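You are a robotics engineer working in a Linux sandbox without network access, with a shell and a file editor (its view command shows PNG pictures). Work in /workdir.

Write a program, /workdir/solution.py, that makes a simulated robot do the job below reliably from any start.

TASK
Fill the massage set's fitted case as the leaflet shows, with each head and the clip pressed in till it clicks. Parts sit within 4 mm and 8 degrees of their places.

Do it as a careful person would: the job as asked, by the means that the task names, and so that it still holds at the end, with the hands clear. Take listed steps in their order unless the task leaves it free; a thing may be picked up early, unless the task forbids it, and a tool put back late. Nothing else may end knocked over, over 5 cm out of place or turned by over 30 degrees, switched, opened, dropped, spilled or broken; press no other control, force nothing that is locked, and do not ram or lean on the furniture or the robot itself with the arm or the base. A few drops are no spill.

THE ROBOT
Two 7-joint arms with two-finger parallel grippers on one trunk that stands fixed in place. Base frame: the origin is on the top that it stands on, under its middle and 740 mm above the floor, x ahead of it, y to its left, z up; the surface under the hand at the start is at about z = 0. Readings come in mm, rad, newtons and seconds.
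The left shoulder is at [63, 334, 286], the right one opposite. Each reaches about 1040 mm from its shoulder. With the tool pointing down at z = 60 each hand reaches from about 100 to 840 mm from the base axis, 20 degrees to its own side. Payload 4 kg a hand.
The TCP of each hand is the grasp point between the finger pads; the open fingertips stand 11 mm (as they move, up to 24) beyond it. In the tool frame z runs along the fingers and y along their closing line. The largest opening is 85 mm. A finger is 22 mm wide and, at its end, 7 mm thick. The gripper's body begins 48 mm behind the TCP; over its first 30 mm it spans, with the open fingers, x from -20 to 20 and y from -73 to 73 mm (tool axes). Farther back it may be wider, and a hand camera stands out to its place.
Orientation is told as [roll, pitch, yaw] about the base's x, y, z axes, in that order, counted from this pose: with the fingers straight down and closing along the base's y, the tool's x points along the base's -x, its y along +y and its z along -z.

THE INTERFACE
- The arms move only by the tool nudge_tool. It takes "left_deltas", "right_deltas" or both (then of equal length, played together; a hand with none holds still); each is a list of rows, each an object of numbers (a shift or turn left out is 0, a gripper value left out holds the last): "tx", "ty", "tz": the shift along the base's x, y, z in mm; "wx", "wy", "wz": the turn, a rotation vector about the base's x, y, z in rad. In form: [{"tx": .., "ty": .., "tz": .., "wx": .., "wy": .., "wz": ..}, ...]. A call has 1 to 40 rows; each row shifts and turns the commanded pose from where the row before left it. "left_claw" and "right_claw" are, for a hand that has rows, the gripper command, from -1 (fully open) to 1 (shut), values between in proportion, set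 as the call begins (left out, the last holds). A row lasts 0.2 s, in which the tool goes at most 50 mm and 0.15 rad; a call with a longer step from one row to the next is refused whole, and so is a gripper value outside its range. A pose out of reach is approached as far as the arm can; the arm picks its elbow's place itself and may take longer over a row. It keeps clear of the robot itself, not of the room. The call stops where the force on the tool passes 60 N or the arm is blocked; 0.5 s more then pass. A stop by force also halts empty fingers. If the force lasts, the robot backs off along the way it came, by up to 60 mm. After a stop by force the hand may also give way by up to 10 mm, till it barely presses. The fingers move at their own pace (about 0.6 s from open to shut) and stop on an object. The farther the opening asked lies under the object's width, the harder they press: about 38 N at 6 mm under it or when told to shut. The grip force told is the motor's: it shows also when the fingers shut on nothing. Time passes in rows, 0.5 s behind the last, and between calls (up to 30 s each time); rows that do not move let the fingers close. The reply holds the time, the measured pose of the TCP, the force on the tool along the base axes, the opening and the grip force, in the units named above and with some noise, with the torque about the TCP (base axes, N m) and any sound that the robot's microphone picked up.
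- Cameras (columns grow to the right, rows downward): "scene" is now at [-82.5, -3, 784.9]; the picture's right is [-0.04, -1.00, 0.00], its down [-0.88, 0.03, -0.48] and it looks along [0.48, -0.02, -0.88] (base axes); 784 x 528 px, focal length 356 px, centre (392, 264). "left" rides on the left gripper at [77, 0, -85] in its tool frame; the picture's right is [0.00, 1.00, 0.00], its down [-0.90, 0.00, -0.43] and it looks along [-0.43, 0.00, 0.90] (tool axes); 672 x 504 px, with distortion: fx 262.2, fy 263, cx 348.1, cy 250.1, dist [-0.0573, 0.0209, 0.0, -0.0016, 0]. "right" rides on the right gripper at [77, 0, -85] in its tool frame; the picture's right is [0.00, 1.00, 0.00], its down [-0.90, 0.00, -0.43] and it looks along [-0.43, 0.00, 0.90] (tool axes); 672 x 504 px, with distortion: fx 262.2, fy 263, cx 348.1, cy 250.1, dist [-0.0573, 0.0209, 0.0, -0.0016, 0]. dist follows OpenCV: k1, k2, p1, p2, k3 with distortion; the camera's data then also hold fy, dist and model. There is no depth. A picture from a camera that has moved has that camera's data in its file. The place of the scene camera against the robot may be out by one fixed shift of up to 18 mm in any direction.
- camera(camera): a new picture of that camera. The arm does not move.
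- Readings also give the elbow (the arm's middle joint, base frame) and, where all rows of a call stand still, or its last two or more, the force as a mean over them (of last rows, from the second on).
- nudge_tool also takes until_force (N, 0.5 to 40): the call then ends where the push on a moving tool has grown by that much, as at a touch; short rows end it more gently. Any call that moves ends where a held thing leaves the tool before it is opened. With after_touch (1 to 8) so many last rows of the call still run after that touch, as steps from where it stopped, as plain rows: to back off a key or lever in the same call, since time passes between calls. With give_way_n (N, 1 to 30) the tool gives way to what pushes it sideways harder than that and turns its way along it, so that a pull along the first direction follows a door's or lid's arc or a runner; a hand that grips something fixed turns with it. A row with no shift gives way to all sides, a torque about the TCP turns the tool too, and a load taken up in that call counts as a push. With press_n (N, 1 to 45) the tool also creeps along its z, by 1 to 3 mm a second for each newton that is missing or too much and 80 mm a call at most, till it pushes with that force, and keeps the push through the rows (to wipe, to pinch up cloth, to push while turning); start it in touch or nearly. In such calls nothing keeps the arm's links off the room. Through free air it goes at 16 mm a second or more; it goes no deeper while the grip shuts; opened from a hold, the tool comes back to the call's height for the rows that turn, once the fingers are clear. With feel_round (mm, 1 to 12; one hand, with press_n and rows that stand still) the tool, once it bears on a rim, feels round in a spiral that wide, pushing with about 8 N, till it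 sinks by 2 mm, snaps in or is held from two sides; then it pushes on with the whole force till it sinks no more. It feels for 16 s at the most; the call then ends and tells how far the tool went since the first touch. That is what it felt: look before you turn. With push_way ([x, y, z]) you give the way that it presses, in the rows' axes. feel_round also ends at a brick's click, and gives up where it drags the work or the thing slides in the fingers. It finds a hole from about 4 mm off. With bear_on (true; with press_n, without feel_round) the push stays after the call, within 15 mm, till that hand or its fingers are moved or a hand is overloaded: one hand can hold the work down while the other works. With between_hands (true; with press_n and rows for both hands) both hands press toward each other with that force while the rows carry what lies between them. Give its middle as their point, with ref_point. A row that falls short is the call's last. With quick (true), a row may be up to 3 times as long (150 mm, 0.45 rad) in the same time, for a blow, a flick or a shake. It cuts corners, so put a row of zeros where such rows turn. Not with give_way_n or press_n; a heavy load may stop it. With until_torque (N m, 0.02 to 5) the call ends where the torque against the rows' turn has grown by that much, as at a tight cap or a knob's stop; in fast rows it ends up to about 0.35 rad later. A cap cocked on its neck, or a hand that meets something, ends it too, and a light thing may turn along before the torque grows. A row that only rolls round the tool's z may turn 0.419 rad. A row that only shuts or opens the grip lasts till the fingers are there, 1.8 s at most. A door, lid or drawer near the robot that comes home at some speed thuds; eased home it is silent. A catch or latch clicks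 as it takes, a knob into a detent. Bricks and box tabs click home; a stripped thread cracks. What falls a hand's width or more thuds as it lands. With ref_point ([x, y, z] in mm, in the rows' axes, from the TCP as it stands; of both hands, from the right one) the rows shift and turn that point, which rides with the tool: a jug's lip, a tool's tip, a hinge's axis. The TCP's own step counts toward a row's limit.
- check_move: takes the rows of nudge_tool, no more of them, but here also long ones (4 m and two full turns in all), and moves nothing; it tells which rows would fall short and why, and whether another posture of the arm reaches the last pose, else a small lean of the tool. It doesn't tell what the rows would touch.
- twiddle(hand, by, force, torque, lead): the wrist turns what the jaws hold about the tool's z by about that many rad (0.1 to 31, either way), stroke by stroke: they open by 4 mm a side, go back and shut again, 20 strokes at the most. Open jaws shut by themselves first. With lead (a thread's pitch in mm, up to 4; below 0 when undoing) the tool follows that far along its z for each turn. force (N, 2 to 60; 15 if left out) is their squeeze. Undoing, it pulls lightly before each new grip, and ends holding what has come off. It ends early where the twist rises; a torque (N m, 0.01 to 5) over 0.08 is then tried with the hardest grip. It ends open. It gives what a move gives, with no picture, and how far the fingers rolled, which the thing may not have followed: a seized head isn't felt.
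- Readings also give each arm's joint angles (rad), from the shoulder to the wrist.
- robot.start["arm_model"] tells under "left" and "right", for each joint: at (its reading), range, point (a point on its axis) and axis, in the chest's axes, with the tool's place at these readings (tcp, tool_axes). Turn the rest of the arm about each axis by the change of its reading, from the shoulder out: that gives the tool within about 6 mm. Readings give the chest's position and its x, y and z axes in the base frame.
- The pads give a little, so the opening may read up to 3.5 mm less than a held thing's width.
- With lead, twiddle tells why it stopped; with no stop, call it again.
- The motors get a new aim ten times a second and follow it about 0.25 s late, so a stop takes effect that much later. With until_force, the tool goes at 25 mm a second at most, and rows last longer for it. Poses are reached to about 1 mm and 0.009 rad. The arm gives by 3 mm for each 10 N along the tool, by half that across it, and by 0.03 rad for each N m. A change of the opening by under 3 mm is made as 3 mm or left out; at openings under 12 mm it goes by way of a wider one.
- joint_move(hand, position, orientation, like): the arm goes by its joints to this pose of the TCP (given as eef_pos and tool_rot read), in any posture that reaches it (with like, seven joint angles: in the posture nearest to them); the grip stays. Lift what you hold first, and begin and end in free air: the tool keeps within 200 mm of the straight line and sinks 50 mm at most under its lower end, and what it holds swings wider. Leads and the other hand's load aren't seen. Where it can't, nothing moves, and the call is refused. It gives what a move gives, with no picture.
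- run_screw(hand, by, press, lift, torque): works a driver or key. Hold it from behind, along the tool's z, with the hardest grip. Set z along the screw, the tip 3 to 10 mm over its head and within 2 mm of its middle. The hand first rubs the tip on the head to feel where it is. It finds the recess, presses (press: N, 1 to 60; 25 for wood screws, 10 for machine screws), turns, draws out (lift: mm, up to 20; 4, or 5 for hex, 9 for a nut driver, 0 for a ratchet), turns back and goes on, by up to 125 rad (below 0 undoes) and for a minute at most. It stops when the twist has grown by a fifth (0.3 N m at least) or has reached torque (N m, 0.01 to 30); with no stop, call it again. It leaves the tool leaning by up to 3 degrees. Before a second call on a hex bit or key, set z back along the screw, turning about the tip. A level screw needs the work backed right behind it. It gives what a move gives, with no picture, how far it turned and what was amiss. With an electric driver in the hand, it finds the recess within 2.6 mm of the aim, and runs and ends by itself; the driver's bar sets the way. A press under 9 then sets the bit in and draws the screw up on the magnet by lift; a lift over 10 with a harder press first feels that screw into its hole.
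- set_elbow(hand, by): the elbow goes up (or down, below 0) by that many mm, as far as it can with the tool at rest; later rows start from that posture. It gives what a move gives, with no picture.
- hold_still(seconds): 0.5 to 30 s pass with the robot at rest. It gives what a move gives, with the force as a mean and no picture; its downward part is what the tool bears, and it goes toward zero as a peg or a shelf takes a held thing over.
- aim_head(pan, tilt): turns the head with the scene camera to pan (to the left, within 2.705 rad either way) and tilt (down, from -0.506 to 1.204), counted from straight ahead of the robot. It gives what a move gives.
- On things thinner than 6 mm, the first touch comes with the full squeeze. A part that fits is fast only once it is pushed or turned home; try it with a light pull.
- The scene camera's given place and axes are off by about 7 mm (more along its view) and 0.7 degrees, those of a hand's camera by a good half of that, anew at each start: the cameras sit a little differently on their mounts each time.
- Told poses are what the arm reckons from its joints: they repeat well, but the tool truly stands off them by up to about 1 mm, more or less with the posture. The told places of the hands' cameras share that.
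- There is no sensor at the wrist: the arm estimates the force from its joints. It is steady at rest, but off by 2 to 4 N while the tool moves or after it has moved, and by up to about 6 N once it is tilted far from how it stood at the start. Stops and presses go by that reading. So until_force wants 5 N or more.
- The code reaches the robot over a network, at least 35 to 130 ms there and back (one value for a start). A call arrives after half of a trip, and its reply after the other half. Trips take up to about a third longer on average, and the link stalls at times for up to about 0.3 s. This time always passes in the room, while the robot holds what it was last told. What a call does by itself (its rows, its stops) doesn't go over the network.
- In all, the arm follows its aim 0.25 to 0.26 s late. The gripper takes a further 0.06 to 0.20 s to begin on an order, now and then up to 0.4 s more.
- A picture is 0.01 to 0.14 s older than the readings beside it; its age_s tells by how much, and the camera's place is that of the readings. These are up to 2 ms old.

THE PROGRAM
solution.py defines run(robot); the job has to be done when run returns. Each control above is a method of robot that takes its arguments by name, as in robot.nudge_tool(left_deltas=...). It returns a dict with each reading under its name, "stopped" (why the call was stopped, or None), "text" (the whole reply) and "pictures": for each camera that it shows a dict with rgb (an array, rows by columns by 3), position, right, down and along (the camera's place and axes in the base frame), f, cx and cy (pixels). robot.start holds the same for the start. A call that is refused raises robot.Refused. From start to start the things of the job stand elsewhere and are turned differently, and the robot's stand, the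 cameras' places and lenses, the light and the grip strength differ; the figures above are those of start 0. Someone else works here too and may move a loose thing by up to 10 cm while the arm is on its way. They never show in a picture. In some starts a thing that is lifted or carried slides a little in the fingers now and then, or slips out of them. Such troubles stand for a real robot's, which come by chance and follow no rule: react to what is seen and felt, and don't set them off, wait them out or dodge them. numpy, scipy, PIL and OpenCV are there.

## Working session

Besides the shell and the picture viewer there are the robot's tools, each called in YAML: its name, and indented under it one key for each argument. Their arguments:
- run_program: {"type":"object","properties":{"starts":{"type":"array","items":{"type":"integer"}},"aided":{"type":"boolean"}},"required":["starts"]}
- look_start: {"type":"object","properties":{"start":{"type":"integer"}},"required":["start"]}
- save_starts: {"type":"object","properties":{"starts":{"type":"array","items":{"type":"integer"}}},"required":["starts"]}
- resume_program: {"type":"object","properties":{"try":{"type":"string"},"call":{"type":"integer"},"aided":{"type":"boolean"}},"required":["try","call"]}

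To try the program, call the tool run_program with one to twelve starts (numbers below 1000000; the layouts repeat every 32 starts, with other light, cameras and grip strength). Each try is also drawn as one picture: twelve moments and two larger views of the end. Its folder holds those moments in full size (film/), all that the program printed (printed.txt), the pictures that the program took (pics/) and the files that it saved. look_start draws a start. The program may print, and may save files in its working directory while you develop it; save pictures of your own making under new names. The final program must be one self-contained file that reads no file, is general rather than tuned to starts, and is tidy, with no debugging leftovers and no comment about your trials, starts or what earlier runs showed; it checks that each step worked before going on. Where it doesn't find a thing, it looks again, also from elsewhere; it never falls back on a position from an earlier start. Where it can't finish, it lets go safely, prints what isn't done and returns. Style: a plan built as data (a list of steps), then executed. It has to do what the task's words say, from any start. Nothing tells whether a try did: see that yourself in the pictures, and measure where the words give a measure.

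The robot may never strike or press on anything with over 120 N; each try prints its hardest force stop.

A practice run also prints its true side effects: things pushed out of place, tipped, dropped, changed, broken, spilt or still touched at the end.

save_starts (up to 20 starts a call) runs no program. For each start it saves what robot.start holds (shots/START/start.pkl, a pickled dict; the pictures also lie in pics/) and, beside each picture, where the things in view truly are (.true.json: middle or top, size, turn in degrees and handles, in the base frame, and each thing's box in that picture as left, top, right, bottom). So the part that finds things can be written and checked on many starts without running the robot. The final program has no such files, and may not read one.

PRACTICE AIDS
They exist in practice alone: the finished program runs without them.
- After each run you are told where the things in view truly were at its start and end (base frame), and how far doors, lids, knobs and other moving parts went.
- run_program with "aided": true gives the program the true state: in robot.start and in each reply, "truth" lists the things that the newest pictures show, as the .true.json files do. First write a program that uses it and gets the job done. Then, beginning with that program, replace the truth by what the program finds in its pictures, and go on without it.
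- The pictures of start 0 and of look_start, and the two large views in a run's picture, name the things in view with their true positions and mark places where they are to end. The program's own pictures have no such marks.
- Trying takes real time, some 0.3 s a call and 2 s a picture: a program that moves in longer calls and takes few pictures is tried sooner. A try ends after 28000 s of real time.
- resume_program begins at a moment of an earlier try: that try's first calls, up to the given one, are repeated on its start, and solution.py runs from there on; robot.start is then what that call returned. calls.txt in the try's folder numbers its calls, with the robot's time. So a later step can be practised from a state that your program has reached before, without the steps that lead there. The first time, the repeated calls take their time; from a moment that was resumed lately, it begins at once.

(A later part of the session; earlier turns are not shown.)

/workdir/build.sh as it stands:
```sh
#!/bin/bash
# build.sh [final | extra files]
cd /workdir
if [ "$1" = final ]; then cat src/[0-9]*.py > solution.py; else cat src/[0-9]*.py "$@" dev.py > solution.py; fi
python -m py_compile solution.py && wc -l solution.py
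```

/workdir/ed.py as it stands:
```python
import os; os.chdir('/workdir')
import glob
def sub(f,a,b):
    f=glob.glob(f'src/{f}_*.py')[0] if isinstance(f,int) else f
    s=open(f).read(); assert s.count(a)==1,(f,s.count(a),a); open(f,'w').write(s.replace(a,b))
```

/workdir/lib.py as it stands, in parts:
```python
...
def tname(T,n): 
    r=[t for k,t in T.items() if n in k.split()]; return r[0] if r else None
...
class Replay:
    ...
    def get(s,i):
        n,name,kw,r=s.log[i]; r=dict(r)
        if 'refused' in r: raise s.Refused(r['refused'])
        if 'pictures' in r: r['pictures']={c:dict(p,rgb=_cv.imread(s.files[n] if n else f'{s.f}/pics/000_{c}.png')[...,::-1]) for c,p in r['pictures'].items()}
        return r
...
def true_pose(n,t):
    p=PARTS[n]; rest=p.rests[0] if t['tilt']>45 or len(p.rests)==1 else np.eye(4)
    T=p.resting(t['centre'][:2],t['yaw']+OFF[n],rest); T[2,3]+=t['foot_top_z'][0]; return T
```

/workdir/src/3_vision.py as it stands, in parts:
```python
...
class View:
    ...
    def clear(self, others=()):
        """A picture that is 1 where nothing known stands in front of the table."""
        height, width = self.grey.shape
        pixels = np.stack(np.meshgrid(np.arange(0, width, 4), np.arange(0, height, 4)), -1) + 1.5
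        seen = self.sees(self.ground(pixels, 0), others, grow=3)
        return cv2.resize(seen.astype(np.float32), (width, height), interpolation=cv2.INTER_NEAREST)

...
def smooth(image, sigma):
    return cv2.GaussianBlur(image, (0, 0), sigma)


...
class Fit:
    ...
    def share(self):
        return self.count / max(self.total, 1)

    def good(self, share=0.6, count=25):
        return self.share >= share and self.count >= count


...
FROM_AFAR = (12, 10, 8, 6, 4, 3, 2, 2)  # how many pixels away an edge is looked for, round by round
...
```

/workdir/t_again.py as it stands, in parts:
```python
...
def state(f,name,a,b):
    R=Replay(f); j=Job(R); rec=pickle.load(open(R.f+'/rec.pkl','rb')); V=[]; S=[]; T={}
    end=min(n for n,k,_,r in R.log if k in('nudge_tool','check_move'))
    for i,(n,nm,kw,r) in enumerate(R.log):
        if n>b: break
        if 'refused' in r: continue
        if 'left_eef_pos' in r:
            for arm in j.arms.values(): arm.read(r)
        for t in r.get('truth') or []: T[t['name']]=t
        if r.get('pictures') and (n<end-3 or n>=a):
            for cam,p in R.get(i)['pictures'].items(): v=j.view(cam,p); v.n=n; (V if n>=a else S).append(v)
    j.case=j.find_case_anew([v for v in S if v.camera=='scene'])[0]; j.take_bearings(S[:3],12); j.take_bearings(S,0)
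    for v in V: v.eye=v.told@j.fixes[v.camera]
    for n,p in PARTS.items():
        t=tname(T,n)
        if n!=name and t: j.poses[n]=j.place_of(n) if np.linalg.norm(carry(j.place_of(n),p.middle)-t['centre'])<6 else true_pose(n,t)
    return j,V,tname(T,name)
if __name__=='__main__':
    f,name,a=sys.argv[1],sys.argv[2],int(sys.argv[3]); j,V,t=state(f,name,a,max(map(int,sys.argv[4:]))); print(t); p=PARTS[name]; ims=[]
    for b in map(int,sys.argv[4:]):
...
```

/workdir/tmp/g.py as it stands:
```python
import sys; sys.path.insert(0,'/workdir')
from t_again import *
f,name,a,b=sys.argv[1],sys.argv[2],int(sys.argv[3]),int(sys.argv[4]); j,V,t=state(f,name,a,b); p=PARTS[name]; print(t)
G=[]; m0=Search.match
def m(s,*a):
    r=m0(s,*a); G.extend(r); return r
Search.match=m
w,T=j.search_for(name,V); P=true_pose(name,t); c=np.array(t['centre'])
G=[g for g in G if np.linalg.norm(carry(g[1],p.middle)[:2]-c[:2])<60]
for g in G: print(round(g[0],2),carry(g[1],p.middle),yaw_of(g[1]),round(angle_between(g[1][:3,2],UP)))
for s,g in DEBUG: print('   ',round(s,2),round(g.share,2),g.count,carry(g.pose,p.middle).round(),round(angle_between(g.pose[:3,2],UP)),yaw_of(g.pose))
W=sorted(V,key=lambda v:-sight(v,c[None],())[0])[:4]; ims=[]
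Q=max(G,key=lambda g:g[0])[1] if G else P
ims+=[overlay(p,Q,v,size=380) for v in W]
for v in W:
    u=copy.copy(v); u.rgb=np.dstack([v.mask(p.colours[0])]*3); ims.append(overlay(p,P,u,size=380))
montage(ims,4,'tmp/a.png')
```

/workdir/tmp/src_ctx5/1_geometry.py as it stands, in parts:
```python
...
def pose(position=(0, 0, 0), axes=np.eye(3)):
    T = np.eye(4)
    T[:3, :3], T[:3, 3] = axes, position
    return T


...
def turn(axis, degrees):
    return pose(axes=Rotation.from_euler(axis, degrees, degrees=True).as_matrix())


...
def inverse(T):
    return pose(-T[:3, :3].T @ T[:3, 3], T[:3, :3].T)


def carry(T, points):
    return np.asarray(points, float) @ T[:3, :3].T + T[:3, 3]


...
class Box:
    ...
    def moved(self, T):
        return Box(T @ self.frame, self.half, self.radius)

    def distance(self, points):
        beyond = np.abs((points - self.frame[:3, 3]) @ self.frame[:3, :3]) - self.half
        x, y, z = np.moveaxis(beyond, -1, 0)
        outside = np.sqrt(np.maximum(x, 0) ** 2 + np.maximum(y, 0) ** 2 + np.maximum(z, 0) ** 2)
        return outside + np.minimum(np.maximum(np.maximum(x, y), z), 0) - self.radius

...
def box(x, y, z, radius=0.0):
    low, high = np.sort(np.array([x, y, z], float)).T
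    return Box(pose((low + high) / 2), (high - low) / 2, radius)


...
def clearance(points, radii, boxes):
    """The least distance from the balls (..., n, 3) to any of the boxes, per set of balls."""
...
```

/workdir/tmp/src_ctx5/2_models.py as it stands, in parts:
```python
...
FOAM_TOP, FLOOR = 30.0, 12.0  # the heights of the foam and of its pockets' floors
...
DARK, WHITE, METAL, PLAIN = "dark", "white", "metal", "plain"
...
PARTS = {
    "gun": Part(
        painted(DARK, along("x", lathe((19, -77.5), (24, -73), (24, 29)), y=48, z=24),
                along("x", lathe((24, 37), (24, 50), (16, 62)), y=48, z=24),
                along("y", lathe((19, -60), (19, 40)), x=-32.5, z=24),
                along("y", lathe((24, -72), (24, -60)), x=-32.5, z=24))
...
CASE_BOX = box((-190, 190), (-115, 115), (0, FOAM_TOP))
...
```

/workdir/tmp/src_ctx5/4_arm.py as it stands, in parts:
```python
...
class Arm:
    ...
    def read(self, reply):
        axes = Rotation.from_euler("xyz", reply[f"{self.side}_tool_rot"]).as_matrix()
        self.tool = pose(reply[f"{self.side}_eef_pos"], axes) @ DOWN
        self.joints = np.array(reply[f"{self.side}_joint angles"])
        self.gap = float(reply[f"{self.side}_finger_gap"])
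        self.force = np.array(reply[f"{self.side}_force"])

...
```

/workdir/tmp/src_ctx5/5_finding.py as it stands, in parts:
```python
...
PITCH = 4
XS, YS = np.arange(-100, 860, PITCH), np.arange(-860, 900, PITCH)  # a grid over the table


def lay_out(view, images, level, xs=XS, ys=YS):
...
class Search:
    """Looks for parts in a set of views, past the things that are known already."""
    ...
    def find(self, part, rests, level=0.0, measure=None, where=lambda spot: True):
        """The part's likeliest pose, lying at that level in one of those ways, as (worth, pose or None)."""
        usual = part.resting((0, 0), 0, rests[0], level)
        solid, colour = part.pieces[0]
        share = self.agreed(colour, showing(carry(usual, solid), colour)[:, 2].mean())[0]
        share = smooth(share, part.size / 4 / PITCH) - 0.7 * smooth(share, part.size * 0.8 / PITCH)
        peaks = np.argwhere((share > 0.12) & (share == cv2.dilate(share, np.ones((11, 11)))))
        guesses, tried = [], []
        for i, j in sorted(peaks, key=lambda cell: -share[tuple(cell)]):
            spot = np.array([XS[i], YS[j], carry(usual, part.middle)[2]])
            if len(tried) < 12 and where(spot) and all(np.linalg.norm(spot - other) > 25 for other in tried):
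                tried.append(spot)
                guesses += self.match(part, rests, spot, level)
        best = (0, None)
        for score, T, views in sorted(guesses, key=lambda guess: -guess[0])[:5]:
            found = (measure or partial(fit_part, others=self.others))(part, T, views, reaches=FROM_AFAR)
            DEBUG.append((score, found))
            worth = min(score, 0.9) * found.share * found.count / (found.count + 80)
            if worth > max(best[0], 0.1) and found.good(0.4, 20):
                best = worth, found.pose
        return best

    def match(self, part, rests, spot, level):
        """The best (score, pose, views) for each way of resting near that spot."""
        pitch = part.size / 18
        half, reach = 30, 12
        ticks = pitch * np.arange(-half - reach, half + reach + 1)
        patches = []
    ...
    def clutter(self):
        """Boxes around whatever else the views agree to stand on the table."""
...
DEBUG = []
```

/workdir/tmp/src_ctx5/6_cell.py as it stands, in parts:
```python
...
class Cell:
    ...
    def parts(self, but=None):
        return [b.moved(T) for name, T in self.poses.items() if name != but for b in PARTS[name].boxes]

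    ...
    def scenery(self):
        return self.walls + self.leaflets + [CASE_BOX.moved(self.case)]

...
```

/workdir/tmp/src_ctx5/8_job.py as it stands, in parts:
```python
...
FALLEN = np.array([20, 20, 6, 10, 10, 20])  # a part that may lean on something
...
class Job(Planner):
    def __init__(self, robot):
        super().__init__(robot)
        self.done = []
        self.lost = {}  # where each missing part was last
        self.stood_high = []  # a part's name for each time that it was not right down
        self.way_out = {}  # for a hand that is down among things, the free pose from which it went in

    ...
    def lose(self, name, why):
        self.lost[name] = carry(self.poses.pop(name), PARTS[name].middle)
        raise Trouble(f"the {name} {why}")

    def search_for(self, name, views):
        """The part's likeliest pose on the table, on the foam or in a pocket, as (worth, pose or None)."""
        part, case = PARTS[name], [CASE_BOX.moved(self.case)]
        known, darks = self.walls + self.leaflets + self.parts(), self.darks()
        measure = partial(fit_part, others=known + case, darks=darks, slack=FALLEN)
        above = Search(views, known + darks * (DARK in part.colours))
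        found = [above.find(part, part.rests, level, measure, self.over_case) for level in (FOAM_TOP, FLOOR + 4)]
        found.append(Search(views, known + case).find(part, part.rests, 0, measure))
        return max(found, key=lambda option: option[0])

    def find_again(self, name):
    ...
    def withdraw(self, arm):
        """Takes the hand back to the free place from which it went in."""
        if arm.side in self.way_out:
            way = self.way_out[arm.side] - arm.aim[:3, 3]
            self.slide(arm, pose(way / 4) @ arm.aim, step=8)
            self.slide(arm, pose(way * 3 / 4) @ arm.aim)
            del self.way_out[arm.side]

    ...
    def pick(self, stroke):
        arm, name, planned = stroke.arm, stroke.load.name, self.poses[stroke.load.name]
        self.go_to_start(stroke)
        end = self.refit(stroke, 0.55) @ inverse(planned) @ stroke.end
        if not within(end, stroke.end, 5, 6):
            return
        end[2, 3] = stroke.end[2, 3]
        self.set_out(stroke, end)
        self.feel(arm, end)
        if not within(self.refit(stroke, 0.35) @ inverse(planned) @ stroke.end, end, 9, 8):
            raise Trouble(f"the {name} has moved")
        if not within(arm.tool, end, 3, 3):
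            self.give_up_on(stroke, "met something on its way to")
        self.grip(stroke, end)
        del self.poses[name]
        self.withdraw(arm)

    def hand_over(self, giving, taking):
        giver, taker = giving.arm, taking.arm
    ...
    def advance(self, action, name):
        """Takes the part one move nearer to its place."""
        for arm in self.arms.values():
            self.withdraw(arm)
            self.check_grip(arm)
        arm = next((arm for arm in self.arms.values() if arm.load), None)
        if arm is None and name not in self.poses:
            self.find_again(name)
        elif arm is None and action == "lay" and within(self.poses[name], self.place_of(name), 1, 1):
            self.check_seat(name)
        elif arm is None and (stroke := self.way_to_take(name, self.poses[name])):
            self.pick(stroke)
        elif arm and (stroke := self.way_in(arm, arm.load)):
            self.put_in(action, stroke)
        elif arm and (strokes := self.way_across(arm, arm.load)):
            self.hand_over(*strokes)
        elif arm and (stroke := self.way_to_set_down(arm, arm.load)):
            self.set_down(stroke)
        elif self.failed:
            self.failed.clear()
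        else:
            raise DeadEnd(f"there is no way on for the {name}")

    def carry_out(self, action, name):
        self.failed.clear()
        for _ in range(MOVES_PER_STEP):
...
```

View /workdir/tmp/a.png

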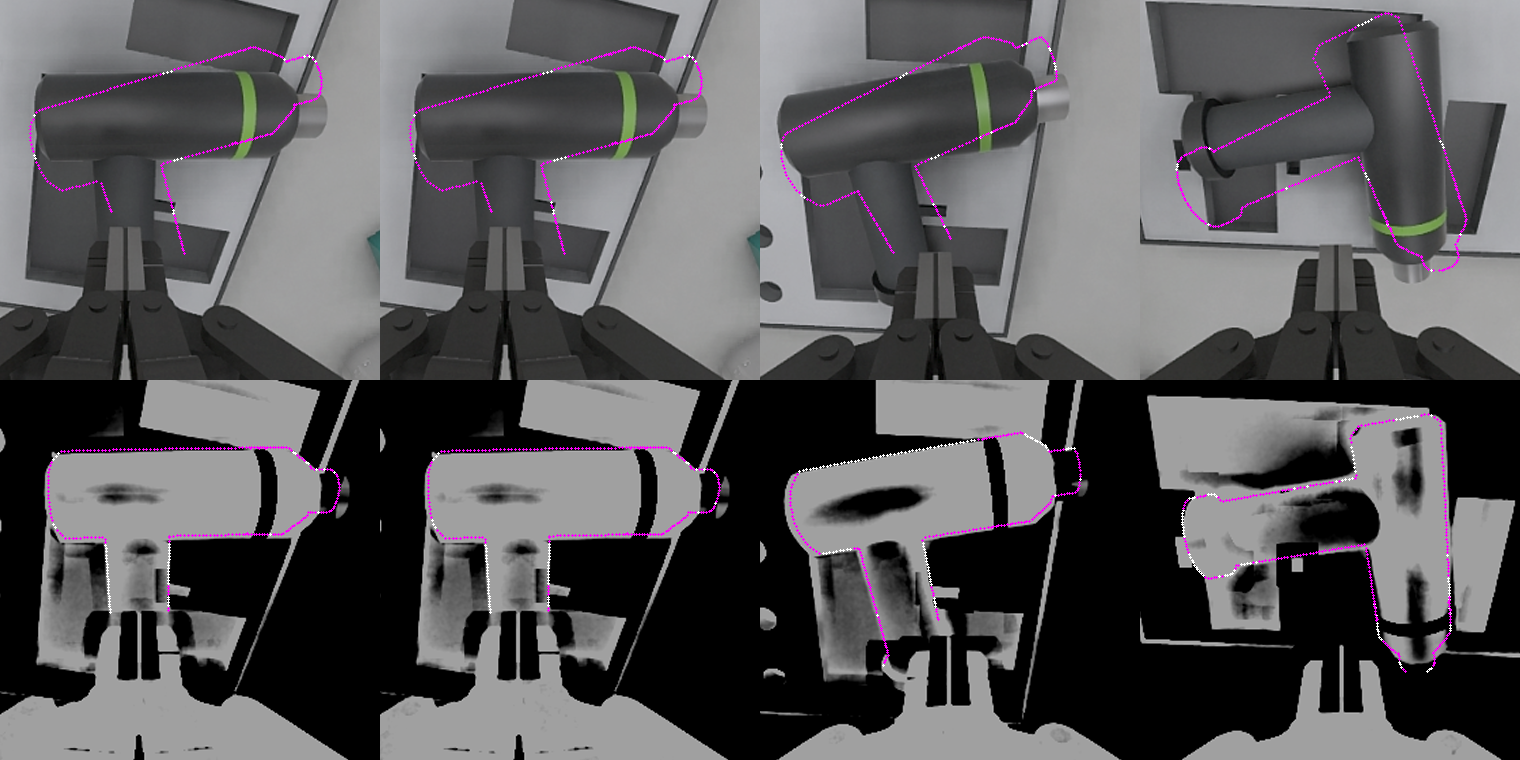

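```bash
cd /workdir && python tmp/g.py 019_start20 clip 117 140
```

```text
{'name': 'holding clip', 'centre': [317.0, -244.0, 26.0], 'size': [82.0, 20.0, 54.0], 'yaw': 62.0, 'tilt': 90, 'foot_top_z': [0.0, 52.0]}
0.4 [ 296.52 -248.17   10.  ] -120.00000000000001 90
0.28 [ 285.38 -264.87   27.  ] 72.0 0
0.34 [ 285.38 -267.65   27.  ] -108.0 180
0.26 [ 299.3  -270.43   41.  ] 72.0 90
    0.4 0.36 278 [ 297. -249.   19.] 96 44.90091090656014
    0.34 0.37 189 [ 282. -263.   25.] 179 -116.55469822089134
    0.28 0.28 201 [ 283. -263.   30.] 7 62.19322339714759
    0.26 0.31 227 [ 304. -273.   53.] 98 62.53437598215592
```

View /workdir/tmp/a.png

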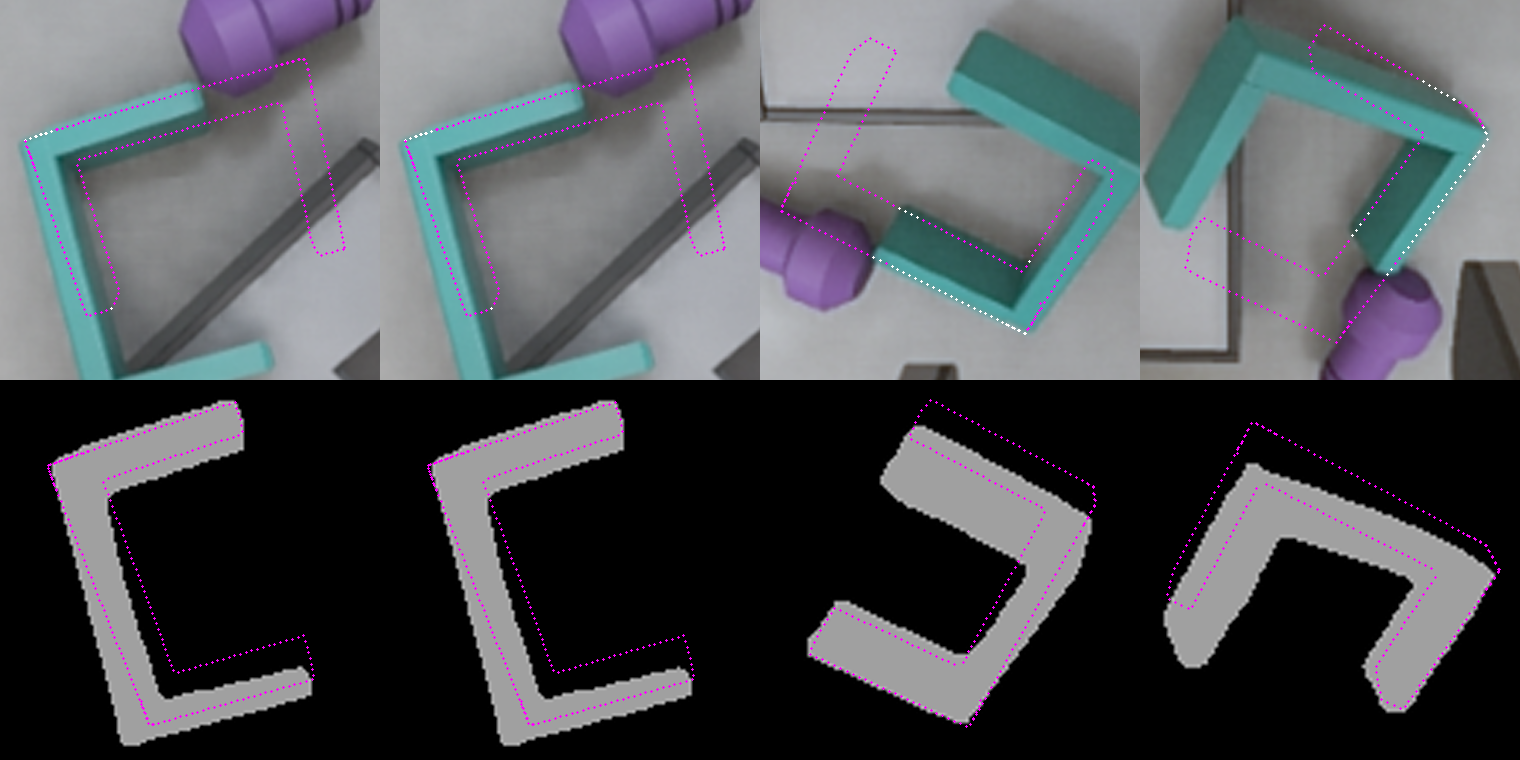

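```bash
cd /workdir && python - <<'E'
from ed import sub
sub(5,'''XS, YS = np.arange(-100, 860, PITCH), np.arange(-860, 900, PITCH)  # a grid over the table
''','''XS, YS = np.arange(-100, 860, PITCH), np.arange(-860, 900, PITCH)  # a grid over the table
WORKPLACE = box((-60, 860), (-680, 900), (0, 200))  # farther to the right lies another job
''')
sub(5,'''        share = smooth(share, part.size / 4 / PITCH) - 0.7 * smooth(share, part.size * 0.8 / PITCH)
        peaks = np.argwhere((share > 0.12) & (share == cv2.dilate(share, np.ones((11, 11)))))
        guesses, tried = [], []
        for i, j in sorted(peaks, key=lambda cell: -share[tuple(cell)]):
            spot = np.array([XS[i], YS[j], carry(usual, part.middle)[2]])
            if len(tried) < 12 and where(spot) and all(np.linalg.norm(spot - other) > 25 for other in tried):
                tried.append(spot)
                guesses += self.match(part, rests, spot, level)
        best = (0, None)
        for score, T, views in sorted(guesses, key=lambda guess: -guess[0])[:5]:
            found = (measure or partial(fit_part, others=self.others))(part, T, views, reaches=FROM_AFAR)
            DEBUG.append((score, found))
            worth = min(score, 0.9) * found.share * found.count / (found.count + 80)
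            if worth > max(best[0], 0.1) and found.good(0.4, 20):
                best = worth, found.pose
        return best
''','''        share = smooth(share, part.size / 4 / PITCH) - 0.7 * smooth(share, part.size * 0.8 / PITCH)
        peaks = np.argwhere((share > 0.12) & (share == cv2.dilate(share, np.ones((11, 11)))))
        spots = []
        for i, j in sorted(peaks, key=lambda cell: -share[tuple(cell)]):
            spot = np.array([XS[i], YS[j], carry(usual, part.middle)[2]])
            if WORKPLACE.distance(spot) < 0 and where(spot) and all(np.linalg.norm(spot - s) > 25 for s in spots):
                spots.append(spot)
        guesses = [guess for spot in spots[:12] for guess in self.match(part, rests, spot, level)]
        measure = measure or partial(fit_part, others=self.others)
        best = (0, None)
        for k, (score, T, views) in enumerate(sorted(guesses, key=lambda guess: -guess[0])[:5]):
            middle = pose(carry(T, part.middle))
            for yaw in (0, -12, 12) if k < 2 else (0,):
                found = measure(part, middle @ turn("z", yaw) @ inverse(middle) @ T, views, reaches=FROM_AFAR)
                DEBUG.append((score, found))
                worth = min(score, 0.9) * found.share * found.count / (found.count + 80)
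                if worth > max(best[0], 0.1) and found.good(0.4, 20):
                    best = worth, found.pose
                if found.good(0.8):
                    break
        return best
''')
sub(8,'''        self.lost = {}  # where each missing part was last
''','''        self.taken = set()  # the parts that have been in a hand
        self.lost = {}  # where each missing part was last
''')
sub(8,'''        part, case = PARTS[name], [CASE_BOX.moved(self.case)]
        known, darks = self.walls + self.leaflets + self.parts(), self.darks()
        measure = partial(fit_part, others=known + case, darks=darks, slack=FALLEN)
        above = Search(views, known + darks * (DARK in part.colours))
        found = [above.find(part, part.rests, level, measure, self.over_case) for level in (FOAM_TOP, FLOOR + 4)]
        found.append(Search(views, known + case).find(part, part.rests, 0, measure))
        return max(found, key=lambda option: option[0])
''','''        part, case = PARTS[name], CASE_BOX.moved(self.case)
        known, darks = self.walls + self.leaflets + self.parts(), self.darks()
        strange = self.clutter if name in self.taken else []  # it stood there while the part was elsewhere
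        measure = partial(fit_part, others=[*known, case], darks=darks, slack=FALLEN)
        above, beside = Search(views, known + darks * (DARK in part.colours)), Search(views, [*known, case])
        return max(above.find(part, part.rests, FOAM_TOP, measure, self.over_case),
                   above.find(part, part.rests, FLOOR + 4, measure, lambda spot: case.distance(spot) < part.size),
                   beside.find(part, part.rests, 0, measure, lambda spot: clearance(spot[None], 0, strange) > 0),
                   key=lambda option: option[0])
''')
sub(8,'''        del self.poses[name]
        self.withdraw(arm)
''','''        del self.poses[name]
        self.taken.add(name)
        self.withdraw(arm)
''')
sub(8,'''        elif self.failed:
            self.failed.clear()
        else:
''','''        elif self.failed:
            self.failed.clear()
        elif arm is None and name not in self.doubted:
            self.doubted.add(name)
            self.lose(name, "can't be taken from where it seems to lie")
        else:
''')
sub(8,'''        self.lost = {}  # where each missing part was last
''','''        self.doubted = set()  # those that were looked for anew because no hand could get at them
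        self.lost = {}  # where each missing part was last
''')
E
python - <<'E'
import re
s=open('/workdir/t_again.py').read()
if 'j.clutter' not in s:
    s=s.replace("    return j,V,tname(T,name)","""    P0={}
    for n,p in PARTS.items():
        t=tname(T0,n)
        if t: P0[n]=true_pose(n,t)
    j.clutter=Search(S,j.scenery()+[b.moved(P) for n,P in P0.items() for b in PARTS[n].boxes]).clutter(); j.taken.add(name)
    return j,V,tname(T,name)""").replace("S=[]; T={}","S=[]; T={}; T0={}").replace("for t in r.get('truth') or []: T[t['name']]=t","for t in r.get('truth') or []: T[t['name']]=t; T0.setdefault(t['name'],t)")
    open('/workdir/t_again.py','w').write(s)
E
(python t_cand.py 019_start13 019_start15 019_start19 > tmp/s1.txt 2>&1 &
python t_cand.py 019_start11 019_start20 018_start10 018_start12 > tmp/s2.txt 2>&1; wait); cat tmp/s1.txt tmp/s2.txt
```

```text
Still running in the background as job /tmp/bash_jobs.1000/ee265ad7287f (pid 10490).
```

```bash
cat /tmp/bash_jobs.1000/ee265ad7287f/stdout /tmp/bash_jobs.1000/ee265ad7287f/stderr
```

```text
9_start13 gun 51 69 z49 tilt4 | T 0.42=0.54/0.89/489C@338,138,51 tilt4 | F 0.02=0.56/0.08/52C@289,30,39 tilt22 0.00=0.56/0.03/27C@300,32,37 tilt0 11 s
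9_start13 clip 127 140 z26 tilt90 | T 0.45=0.51/0.98/766C@299,263,24 tilt90 | F  9 s
9_start13 ball 155 173 z39 tilt54 | T 0.39=0.61/0.98/157C@315,60,45 tilt74 | F 0.06=0.29/1.00/21t@24,299,16 tilt78 0.05=0.29/1.00/18t@21,299,16 tilt78 13 s
9_start13 ball 347 377 z39 tilt54 | T 0.26=0.40/0.99/150C@319,60,42 tilt68 | F 0.06=0.29/0.96/23t@19,302,16 tilt78 0.06=0.29/0.92/22t@21,303,16 tilt78 18 s
9_start13 flat 403 414 z27 tilt34 | T 0.39=0.52/0.94/326t@541,-50,23 tilt24 | F  5 s
9_start13 fork 489 507 z10 tilt94 | T 0.62=0.72/1.00/508t@434,-220,9 tilt92 | F  8 s
9_start13 cushion 569 588 z18 tilt90 | T 0.67=0.84/0.97/379t@445,-275,18 tilt89 | F  8 s
9_start13 cushion 599 610 z16 tilt77 | T 0.64=0.80/0.98/369t@524,-106,17 tilt76 | F  5 s
9_start13 dome 691 710 z14 tilt81 | T 0.60=0.75/0.99/327t@500,-313,15 tilt82 | F  6 s
9_start13 battery 773 805 z60 tilt67 | T 0.21=0.65/0.53/116C@448,211,42 tilt28 | F 0.11=0.23/0.75/162t@261,-350,20 tilt27 0.08=0.34/0.36/126t@483,-455,19 tilt18 11 s
9_start15 gun 50 61 z52 tilt0 | T 0.59=0.76/0.89/534C@374,157,53 tilt1 | F 0.04=0.67/0.20/33t@638,-528,23 tilt0 0.03=0.67/0.16/26t@641,-533,23 tilt3 15 s
9_start15 clip 117 129 z55 tilt90 | T 0.44=0.49/0.96/972C@376,310,55 tilt90 | F 0.06=0.30/0.27/227C@374,350,59 tilt168 0.04=0.30/0.20/197C@375,351,64 tilt165 9 s
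9_start15 flat 184 197 z43 tilt78 | T 0.63=0.77/0.99/387C@311,68,43 tilt78 | F  8 s
9_start15 bullet 248 259 z40 tilt90 | T 0.67=0.81/1.00/392C@436,44,41 tilt89 | F  7 s
9_start15 fork 309 320 z38 tilt94 | T 0.66=0.76/1.00/531C@379,-10,38 tilt93 | F  14 s
9_start15 dome 446 457 z14 tilt81 | T 0.54=0.75/0.92/288t@527,71,14 tilt81 | F  7 s
9_start15 battery 471 489 z18 tilt90 | T 0.48=0.63/0.91/437t@174,343,15 tilt5 | F 0.28=0.60/0.73/138t@471,-529,23 tilt41 0.27=0.60/0.71/135t@471,-530,23 tilt39 7 s
9_start19 gun 49 60 z53 tilt1 | T 0.36=0.57/0.71/631C@457,59,53 tilt1 | F 0.06=0.52/0.29/58t@108,-277,23 tilt34 0.06=0.52/0.26/71t@123,-266,22 tilt36 26 s
9_start19 clip 117 130 z55 tilt180 | T 0.60=0.71/0.98/515C@472,296,55 tilt179 | F  8 s
9_start19 bullet 226 238 z40 tilt89 | T 0.69=0.84/0.99/386C@464,212,41 tilt91 | F  6 s
9_start19 battery 440 472 z46 tilt180 | T 0.27=0.40/0.83/320C@410,86,44 tilt12 | F 0.16=0.30/0.94/104t@693,754,17 tilt2 0.13=0.30/0.63/185t@441,371,22 tilt15 13 s
9_start19 bottle 547 573 z16 tilt90 | T 0.30=0.43/0.96/207t@422,-67,17 tilt88 | F 0.05=0.34/0.27/87t@492,-634,17 tilt96 0.04=0.17/0.43/108t@420,-31,31 tilt14 13 s
9_start11 clip 85 96 z10 tilt90 | T 0.58=0.73/0.88/745t@397,372,11 tilt90 | F  5 s
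9_start11 ball 148 159 z44 tilt78 | T 0.52=0.69/0.98/257C@322,95,45 tilt77 | F 0.05=0.33/0.53/34t@376,-335,4 tilt87 0.05=0.28/0.42/55t@562,-605,20 tilt78 11 s
9_start11 fork 287 319 z65 tilt66 | T NONE | F 0.04=0.78/0.29/20C@317,254,49 tilt16 0.04=0.78/0.28/16C@317,254,49 tilt8 8 s
9_start11 cushion 368 380 z18 tilt90 | T 0.66=0.81/0.99/401t@512,107,18 tilt91 | F  6 s
9_start11 wedge 433 445 z39 tilt90 | T 0.69=0.83/1.00/397C@333,-35,40 tilt90 | F  5 s
9_start11 charger 569 581 z50 tilt119 | T 0.68=0.96/0.89/471C@246,105,51 tilt120 | F 0.20=0.69/0.42/181C@270,274,30 tilt104 0.14=0.85/0.67/26t@513,-568,23 tilt93 20 s
9_start11 bottle 638 670 z66 tilt0 | T 0.25=0.53/0.68/192C@343,101,68 tilt0 | F  15 s
9_start20 gun 50 61 z49 tilt5 | T 0.34=0.41/0.90/829C@450,-27,49 tilt5 | F 0.02=0.37/0.23/27t@705,284,24 tilt1 0.02=0.37/0.23/26t@705,280,24 tilt2 12 s
9_start20 clip 117 140 z26 tilt90 | T 0.20=0.46/0.52/383t@315,-245,30 tilt96 | F 0.09=0.34/0.37/189t@282,-263,25 tilt179 0.06=0.34/0.29/141t@281,-265,19 tilt174 11 s
9_start20 bullet 281 292 z12 tilt90 | T 0.73=0.88/1.00/388t@583,-458,15 tilt90 | F  3 s
9_start20 bullet 308 320 z45 tilt109 | T 0.44=0.60/0.99/246C@342,31,45 tilt109 | F  5 s
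9_start20 fork 336 347 z36 tilt60 | T 0.46=0.61/0.97/288C@346,-59,38 tilt60 | F  7 s
9_start20 cushion 390 401 z56 tilt167 | T 0.58=0.70/0.99/437C@451,15,58 tilt168 | F  9 s
9_start20 wedge 456 467 z36 tilt96 | T 0.65=0.77/1.00/462C@296,-70,37 tilt96 | F  7 s
9_start20 dome 520 538 z14 tilt81 | T 0.54=0.74/0.93/304t@503,41,15 tilt81 | F  8 s
9_start20 bottle 670 702 z66 tilt0 | T 0.29=0.57/0.71/214C@327,-171,68 tilt1 | F  16 s
8_start10 ball 114 132 z16 tilt78 | T 0.66=0.82/1.00/322t@306,-254,17 tilt78 | F 0.13=0.47/0.59/66t@501,-602,15 tilt79 0.10=0.33/0.68/71t@496,-593,31 tilt38 13 s
8_start10 charger 470 489 z32 tilt0 | T 0.49=0.76/0.82/293t@490,-113,33 tilt0 | F 0.31=0.79/0.55/196C@486,150,24 tilt90 0.28=1.37/0.61/86C@487,15,40 tilt93 16 s
8_start12 gun 46 57 z24 tilt0 | T 0.40=0.58/0.75/809t@289,482,24 tilt1 | F  7 s
```

```bash
cd /workdir && ./build.sh
```

```text
2010 solution.py
```

run_program:
  starts: [32,45,47,48,50,19]
  aided: true

```text
start 32: the program ran to its end; ended at 971 s after 502 calls; force stops 0; side effects: none; picture: runs/020_start32/film.png
truly, at the start (base frame, mm): fitted case middle [253.0, -145.0, 15.0], turned 1.0 degrees; display massage gun middle [359.0, 132.0, 24.0], turned 154.0 degrees; battery pack middle [428.0, 350.0, 18.0], turned 61.0 degrees; charger middle [513.0, -627.0, 32.0], turned 15.0 degrees; oil bottle middle [435.0, -418.0, 38.0], turned 86.0 degrees; ball head middle [275.0, -430.0, 16.0], turned -76.0 degrees; bullet head middle [280.0, -329.0, 12.0], turned 60.0 degrees; fork head middle [499.0, -255.0, 10.0], turned 146.0 degrees; cushion head middle [611.0, -424.0, 18.0], turned 84.0 degrees; wedge head middle [463.0, -348.0, 11.0], turned 76.0 degrees; dome head middle [358.0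, -320.0, 14.0], turned 77.0 degrees; holding clip middle [207.0, 159.0, 10.0], turned 92.0 degrees; leaflet middle [629.0, -140.0, 133.0], turned -93.0 degrees; bulb cage middle [365.0, -675.0, 38.0], turned -90.0 degrees; bulb cage middle [365.0, -765.0, 38.0], turned -90.0 degrees; bulb cage middle [465.0, -820.0, 38.0], turned -90.0 degrees
truly, at the end (base frame, mm): fitted case middle [253.0, -145.0, 15.0], turned 0.0 degrees; display massage gun middle [174.0, -175.0, 36.0], turned -1.0 degrees; battery pack middle [295.0, -194.0, 30.0], turned 1.0 degrees; charger middle [378.0, -221.0, 44.0], turned 1.0 degrees; oil bottle middle [378.0, -150.0, 50.0], turned 159.0 degrees; ball head middle [100.0, -63.0, 45.0], turned 45.0 degrees; flat head middle [151.0, -63.0, 38.0], turned -98.0 degrees; bullet head middle [203.0, -63.0, 46.0], turned -100.0 degrees; fork head middle [253.0, -63.0, 45.0], turned 0.0 degrees; cushion head middle [304.0, -62.0, 41.0], turned -180.0 degrees; wedge head middle [355.0, -62.0, 45.0], turned 0.0 degrees; dome head middle [406.0, -62.0, 38.0], turned 102.0 degrees; holding clip middle [142.0, -190.0, 39.0], turned 0.0 degrees; leaflet middle [629.0, -140.0, 133.0], turned -93.0 degrees
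The case is filled.
calls 502 clock 971.1 real 711 cpu 96

start 45: the program ran to its end; ended at 976 s after 513 calls; force stops 0; side effects: none; picture: runs/020_start45/film.png
truly, at the start (base frame, mm): fitted case middle [385.0, 83.0, 15.0], turned -93.0 degrees; display massage gun middle [316.0, 403.0, 24.0], turned -172.0 degrees; battery pack middle [474.0, 442.0, 18.0], turned -61.0 degrees; charger middle [207.0, -359.0, 32.0], turned -126.0 degrees; oil bottle middle [187.0, -261.0, 38.0], turned 152.0 degrees; ball head middle [325.0, -263.0, 16.0], turned 30.0 degrees; flat head middle [350.0, -180.0, 15.0], turned -2.0 degrees; bullet head middle [512.0, -169.0, 12.0], turned 162.0 degrees; fork head middle [419.0, -179.0, 10.0], turned -80.0 degrees; cushion head middle [380.0, -351.0, 18.0], turned 88.0 degrees; wedge head middle [210.0, -118.0, 11.0], turned -89.0 degrees; dome head middle [417.0, -244.0, 14.0], turned 16.0 degrees; holding clip middle [106.0, 194.0, 10.0], turned 132.0 degrees; leaflet middle [639.0, 97.0, 133.0], turned -88.0 degrees; bulb cage middle [365.0, -475.0, 38.0], turned -90.0 degrees; bulb cage middle [365.0, -565.0, 38.0], turned -90.0 degrees
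truly, at the end (base frame, mm): fitted case middle [384.0, 83.0, 15.0], turned -93.0 degrees; display massage gun middle [361.0, 164.0, 36.0], turned -94.0 degrees; battery pack middle [332.0, 44.0, 30.0], turned -94.0 degrees; charger middle [299.0, -36.0, 44.0], turned -93.0 degrees; oil bottle middle [374.0, -42.0, 50.0], turned 167.0 degrees; ball head middle [474.0, 232.0, 45.0], turned -137.0 degrees; flat head middle [472.0, 180.0, 38.0], turned 156.0 degrees; bullet head middle [469.0, 129.0, 46.0], turned -43.0 degrees; fork head middle [466.0, 79.0, 45.0], turned 87.0 degrees; cushion head middle [463.0, 27.0, 41.0], turned -15.0 degrees; wedge head middle [461.0, -23.0, 45.0], turned 87.0 degrees; dome head middle [458.0, -74.0, 38.0], turned 167.0 degrees; holding clip middle [345.0, 197.0, 39.0], turned 87.0 degrees; leaflet middle [639.0, 97.0, 133.0], turned -88.0 degrees; bulb cage middle [365.0, -475.0, 38.0], turned -90.0 degrees
The case is filled.
calls 513 clock 975.0 real 735 cpu 107

start 47: the program ran to its end; ended at 878 s after 476 calls; force stops 0; side effects: none; picture: runs/020_start47/film.png
truly, at the start (base frame, mm): fitted case middle [394.0, 170.0, 15.0], turned -88.0 degrees; display massage gun middle [288.0, 607.0, 24.0], turned 95.0 degrees; battery pack middle [501.0, 467.0, 18.0], turned -48.0 degrees; charger middle [170.0, -245.0, 32.0], turned 55.0 degrees; oil bottle middle [410.0, -124.0, 38.0], turned 171.0 degrees; ball head middle [140.0, -100.0, 16.0], turned -6.0 degrees; flat head middle [413.0, -193.0, 15.0], turned -179.0 degrees; bullet head middle [240.0, -251.0, 12.0], turned -110.0 degrees; fork head middle [483.0, -106.0, 10.0], turned 0.0 degrees; cushion head middle [609.0, -187.0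, 18.0], turned -100.0 degrees; wedge head middle [280.0, -109.0, 11.0], turned 169.0 degrees; dome head middle [407.0, -263.0, 14.0], turned 177.0 degrees; holding clip middle [175.0, 255.0, 10.0], turned -93.0 degrees; leaflet middle [643.0, 134.0, 133.0], turned -90.0 degrees; bulb cage middle [365.0, -375.0, 38.0], turned -90.0 degrees; bulb cage middle [365.0, -465.0, 38.0], turned -90.0 degrees
truly, at the end (base frame, mm): fitted case middle [394.0, 170.0, 15.0], turned -88.0 degrees; display massage gun middle [364.0, 250.0, 36.0], turned -88.0 degrees; battery pack middle [346.0, 126.0, 30.0], turned -88.0 degrees; charger middle [320.0, 43.0, 44.0], turned 92.0 degrees; oil bottle middle [394.0, 44.0, 50.0], turned 162.0 degrees; ball head middle [470.0, 327.0, 45.0], turned 140.0 degrees; flat head middle [472.0, 276.0, 38.0], turned -88.0 degrees; bullet head middle [474.0, 225.0, 46.0], turned -177.0 degrees; fork head middle [476.0, 174.0, 45.0], turned 93.0 degrees; cushion head middle [477.0, 123.0, 41.0], turned -178.0 degrees; wedge head middle [480.0, 72.0, 45.0], turned 93.0 degrees; dome head middle [482.0, 21.0, 38.0], turned -173.0 degrees; holding clip middle [344.0, 280.0, 39.0], turned 92.0 degrees; leaflet middle [643.0, 134.0, 133.0], turned -90.0 degrees; bulb cage middle [365.0, -375.0, 38.0], turned -90.0 degrees
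The case is filled.
calls 476 clock 877.8 real 697 cpu 104

start 48: the program ran to its end; ended at 933 s after 497 calls; force stops 0; side effects: none; picture: runs/020_start48/film.png
truly, at the start (base frame, mm): fitted case middle [380.0, 105.0, 15.0], turned -91.0 degrees; display massage gun middle [292.0, 486.0, 24.0], turned 151.0 degrees; battery pack middle [483.0, 432.0, 18.0], turned -34.0 degrees; charger middle [319.0, -252.0, 32.0], turned -8.0 degrees; oil bottle middle [449.0, -392.0, 38.0], turned 65.0 degrees; ball head middle [236.0, -312.0, 16.0], turned -83.0 degrees; flat head middle [309.0, -167.0, 15.0], turned -120.0 degrees; bullet head middle [408.0, -156.0, 12.0], turned 39.0 degrees; fork head middle [199.0, -171.0, 10.0], turned 149.0 degrees; cushion head middle [167.0, -26.0, 18.0], turned -41.0 degrees; wedge head middle [561.0, -324.0, 11.0], turned -49.0 degrees; dome head middle [359.0, -315.0, 14.0], turned -168.0 degrees; holding clip middle [107.0, 220.0, 10.0], turned -108.0 degrees; leaflet middle [633.0, 38.0, 133.0], turned -92.0 degrees
truly, at the end (base frame, mm): fitted case middle [380.0, 106.0, 15.0], turned -91.0 degrees; display massage gun middle [355.0, 186.0, 36.0], turned -91.0 degrees; battery pack middle [331.0, 65.0, 30.0], turned -91.0 degrees; charger middle [298.0, -16.0, 44.0], turned 88.0 degrees; oil bottle middle [372.0, -20.0, 50.0], turned 103.0 degrees; ball head middle [465.0, 256.0, 45.0], turned 179.0 degrees; flat head middle [464.0, 206.0, 38.0], turned 178.0 degrees; bullet head middle [463.0, 155.0, 46.0], turned 180.0 degrees; fork head middle [462.0, 104.0, 45.0], turned 89.0 degrees; cushion head middle [460.0, 52.0, 41.0], turned 179.0 degrees; wedge head middle [459.0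, 2.0, 45.0], turned 89.0 degrees; dome head middle [458.0, -49.0, 38.0], turned -2.0 degrees; holding clip middle [337.0, 219.0, 39.0], turned 88.0 degrees; leaflet middle [633.0, 38.0, 133.0], turned -92.0 degrees
The case is filled.
calls 497 clock 932.7 real 697 cpu 101

start 50: the program ran to its end; ended at 920 s after 488 calls; force stops 0; side effects: none; picture: runs/020_start50/film.png
truly, at the start (base frame, mm): fitted case middle [333.0, 158.0, 15.0], turned -95.0 degrees; display massage gun middle [236.0, 558.0, 24.0], turned 141.0 degrees; battery pack middle [411.0, 527.0, 18.0], turned -174.0 degrees; charger middle [408.0, -341.0, 32.0], turned -124.0 degrees; oil bottle middle [549.0, -208.0, 38.0], turned -138.0 degrees; ball head middle [421.0, -228.0, 16.0], turned 14.0 degrees; flat head middle [446.0, -154.0, 15.0], turned -168.0 degrees; bullet head middle [65.0, -182.0, 12.0], turned -57.0 degrees; fork head middle [150.0, -46.0, 10.0], turned -1.0 degrees; cushion head middle [328.0, -220.0, 18.0], turned 174.0 degrees; wedge head middle [366.0, -110.0, 11.0], turned 103.0 degrees; dome head middle [313.0, -344.0, 14.0], turned -170.0 degrees; holding clip middle [45.0, 234.0, 10.0], turned 4.0 degrees; leaflet middle [587.0, 106.0, 133.0], turned -88.0 degrees; bulb cage middle [315.0, -425.0, 38.0], turned -90.0 degrees; bulb cage middle [315.0, -515.0, 38.0], turned -90.0 degrees
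truly, at the end (base frame, mm): fitted case middle [333.0, 158.0, 15.0], turned -95.0 degrees; display massage gun middle [312.0, 240.0, 36.0], turned -95.0 degrees; battery pack middle [282.0, 120.0, 30.0], turned 85.0 degrees; charger middle [245.0, 41.0, 44.0], turned -95.0 degrees; oil bottle middle [319.0, 34.0, 50.0], turned -130.0 degrees; ball head middle [427.0, 304.0, 45.0], turned -139.0 degrees; flat head middle [423.0, 254.0, 38.0], turned -176.0 degrees; bullet head middle [419.0, 203.0, 46.0], turned 177.0 degrees; fork head middle [414.0, 151.0, 45.0], turned 86.0 degrees; cushion head middle [410.0, 100.0, 41.0], turned 176.0 degrees; wedge head middle [406.0, 50.0, 45.0], turned 85.0 degrees; dome head middle [402.0, -1.0, 38.0], turned -92.0 degrees; holding clip middle [297.0, 273.0, 39.0], turned 85.0 degrees; leaflet middle [587.0, 106.0, 133.0], turned -88.0 degrees
The case is filled.
calls 488 clock 919.6 real 711 cpu 98

start 19: the program ran to its end; ended at 855 s after 470 calls; force stops 0; side effects: none; picture: runs/020_start19/film.png
truly, at the start (base frame, mm): fitted case middle [391.0, 169.0, 15.0], turned -87.0 degrees; display massage gun middle [154.0, 517.0, 24.0], turned -10.0 degrees; battery pack middle [542.0, 553.0, 18.0], turned 156.0 degrees; charger middle [125.0, 19.0, 32.0], turned -22.0 degrees; oil bottle middle [267.0, -110.0, 38.0], turned 137.0 degrees; ball head middle [194.0, -195.0, 16.0], turned -28.0 degrees; flat head middle [396.0, -94.0, 15.0], turned 113.0 degrees; bullet head middle [449.0, -276.0, 12.0], turned 47.0 degrees; fork head middle [211.0, 55.0, 10.0], turned -106.0 degrees; cushion head middle [410.0, -182.0, 18.0], turned 85.0 degrees; wedge head middle [257.0, -281.0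, 11.0], turned -21.0 degrees; dome head middle [533.0, -195.0, 14.0], turned -115.0 degrees; holding clip middle [418.0, 474.0, 10.0], turned 65.0 degrees; leaflet middle [647.0, 133.0, 133.0], turned -90.0 degrees; bulb cage middle [365.0, -375.0, 38.0], turned -90.0 degrees; pink shade middle [265.0, -375.0, 9.0], turned -90.0 degrees
truly, at the end (base frame, mm): fitted case middle [391.0, 169.0, 15.0], turned -87.0 degrees; display massage gun middle [358.0, 247.0, 36.0], turned -87.0 degrees; battery pack middle [343.0, 124.0, 30.0], turned 93.0 degrees; charger middle [320.0, 39.0, 44.0], turned -87.0 degrees; oil bottle middle [392.0, 43.0, 50.0], turned 173.0 degrees; ball head middle [465.0, 326.0, 45.0], turned -86.0 degrees; flat head middle [467.0, 275.0, 38.0], turned -170.0 degrees; bullet head middle [470.0, 224.0, 46.0], turned -178.0 degrees; fork head middle [473.0, 173.0, 45.0], turned 93.0 degrees; cushion head middle [475.0, 122.0, 41.0], turned -177.0 degrees; wedge head middle [478.0, 71.0, 45.0], turned 94.0 degrees; dome head middle [481.0, 21.0, 38.0], turned -165.0 degrees; holding clip middle [340.0, 278.0, 39.0], turned 94.0 degrees; leaflet middle [647.0, 133.0, 133.0], turned -90.0 degrees; bulb cage middle [365.0, -375.0, 38.0], turned -90.0 degrees
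The case is filled.
calls 470 clock 855.2 real 697 cpu 100
```

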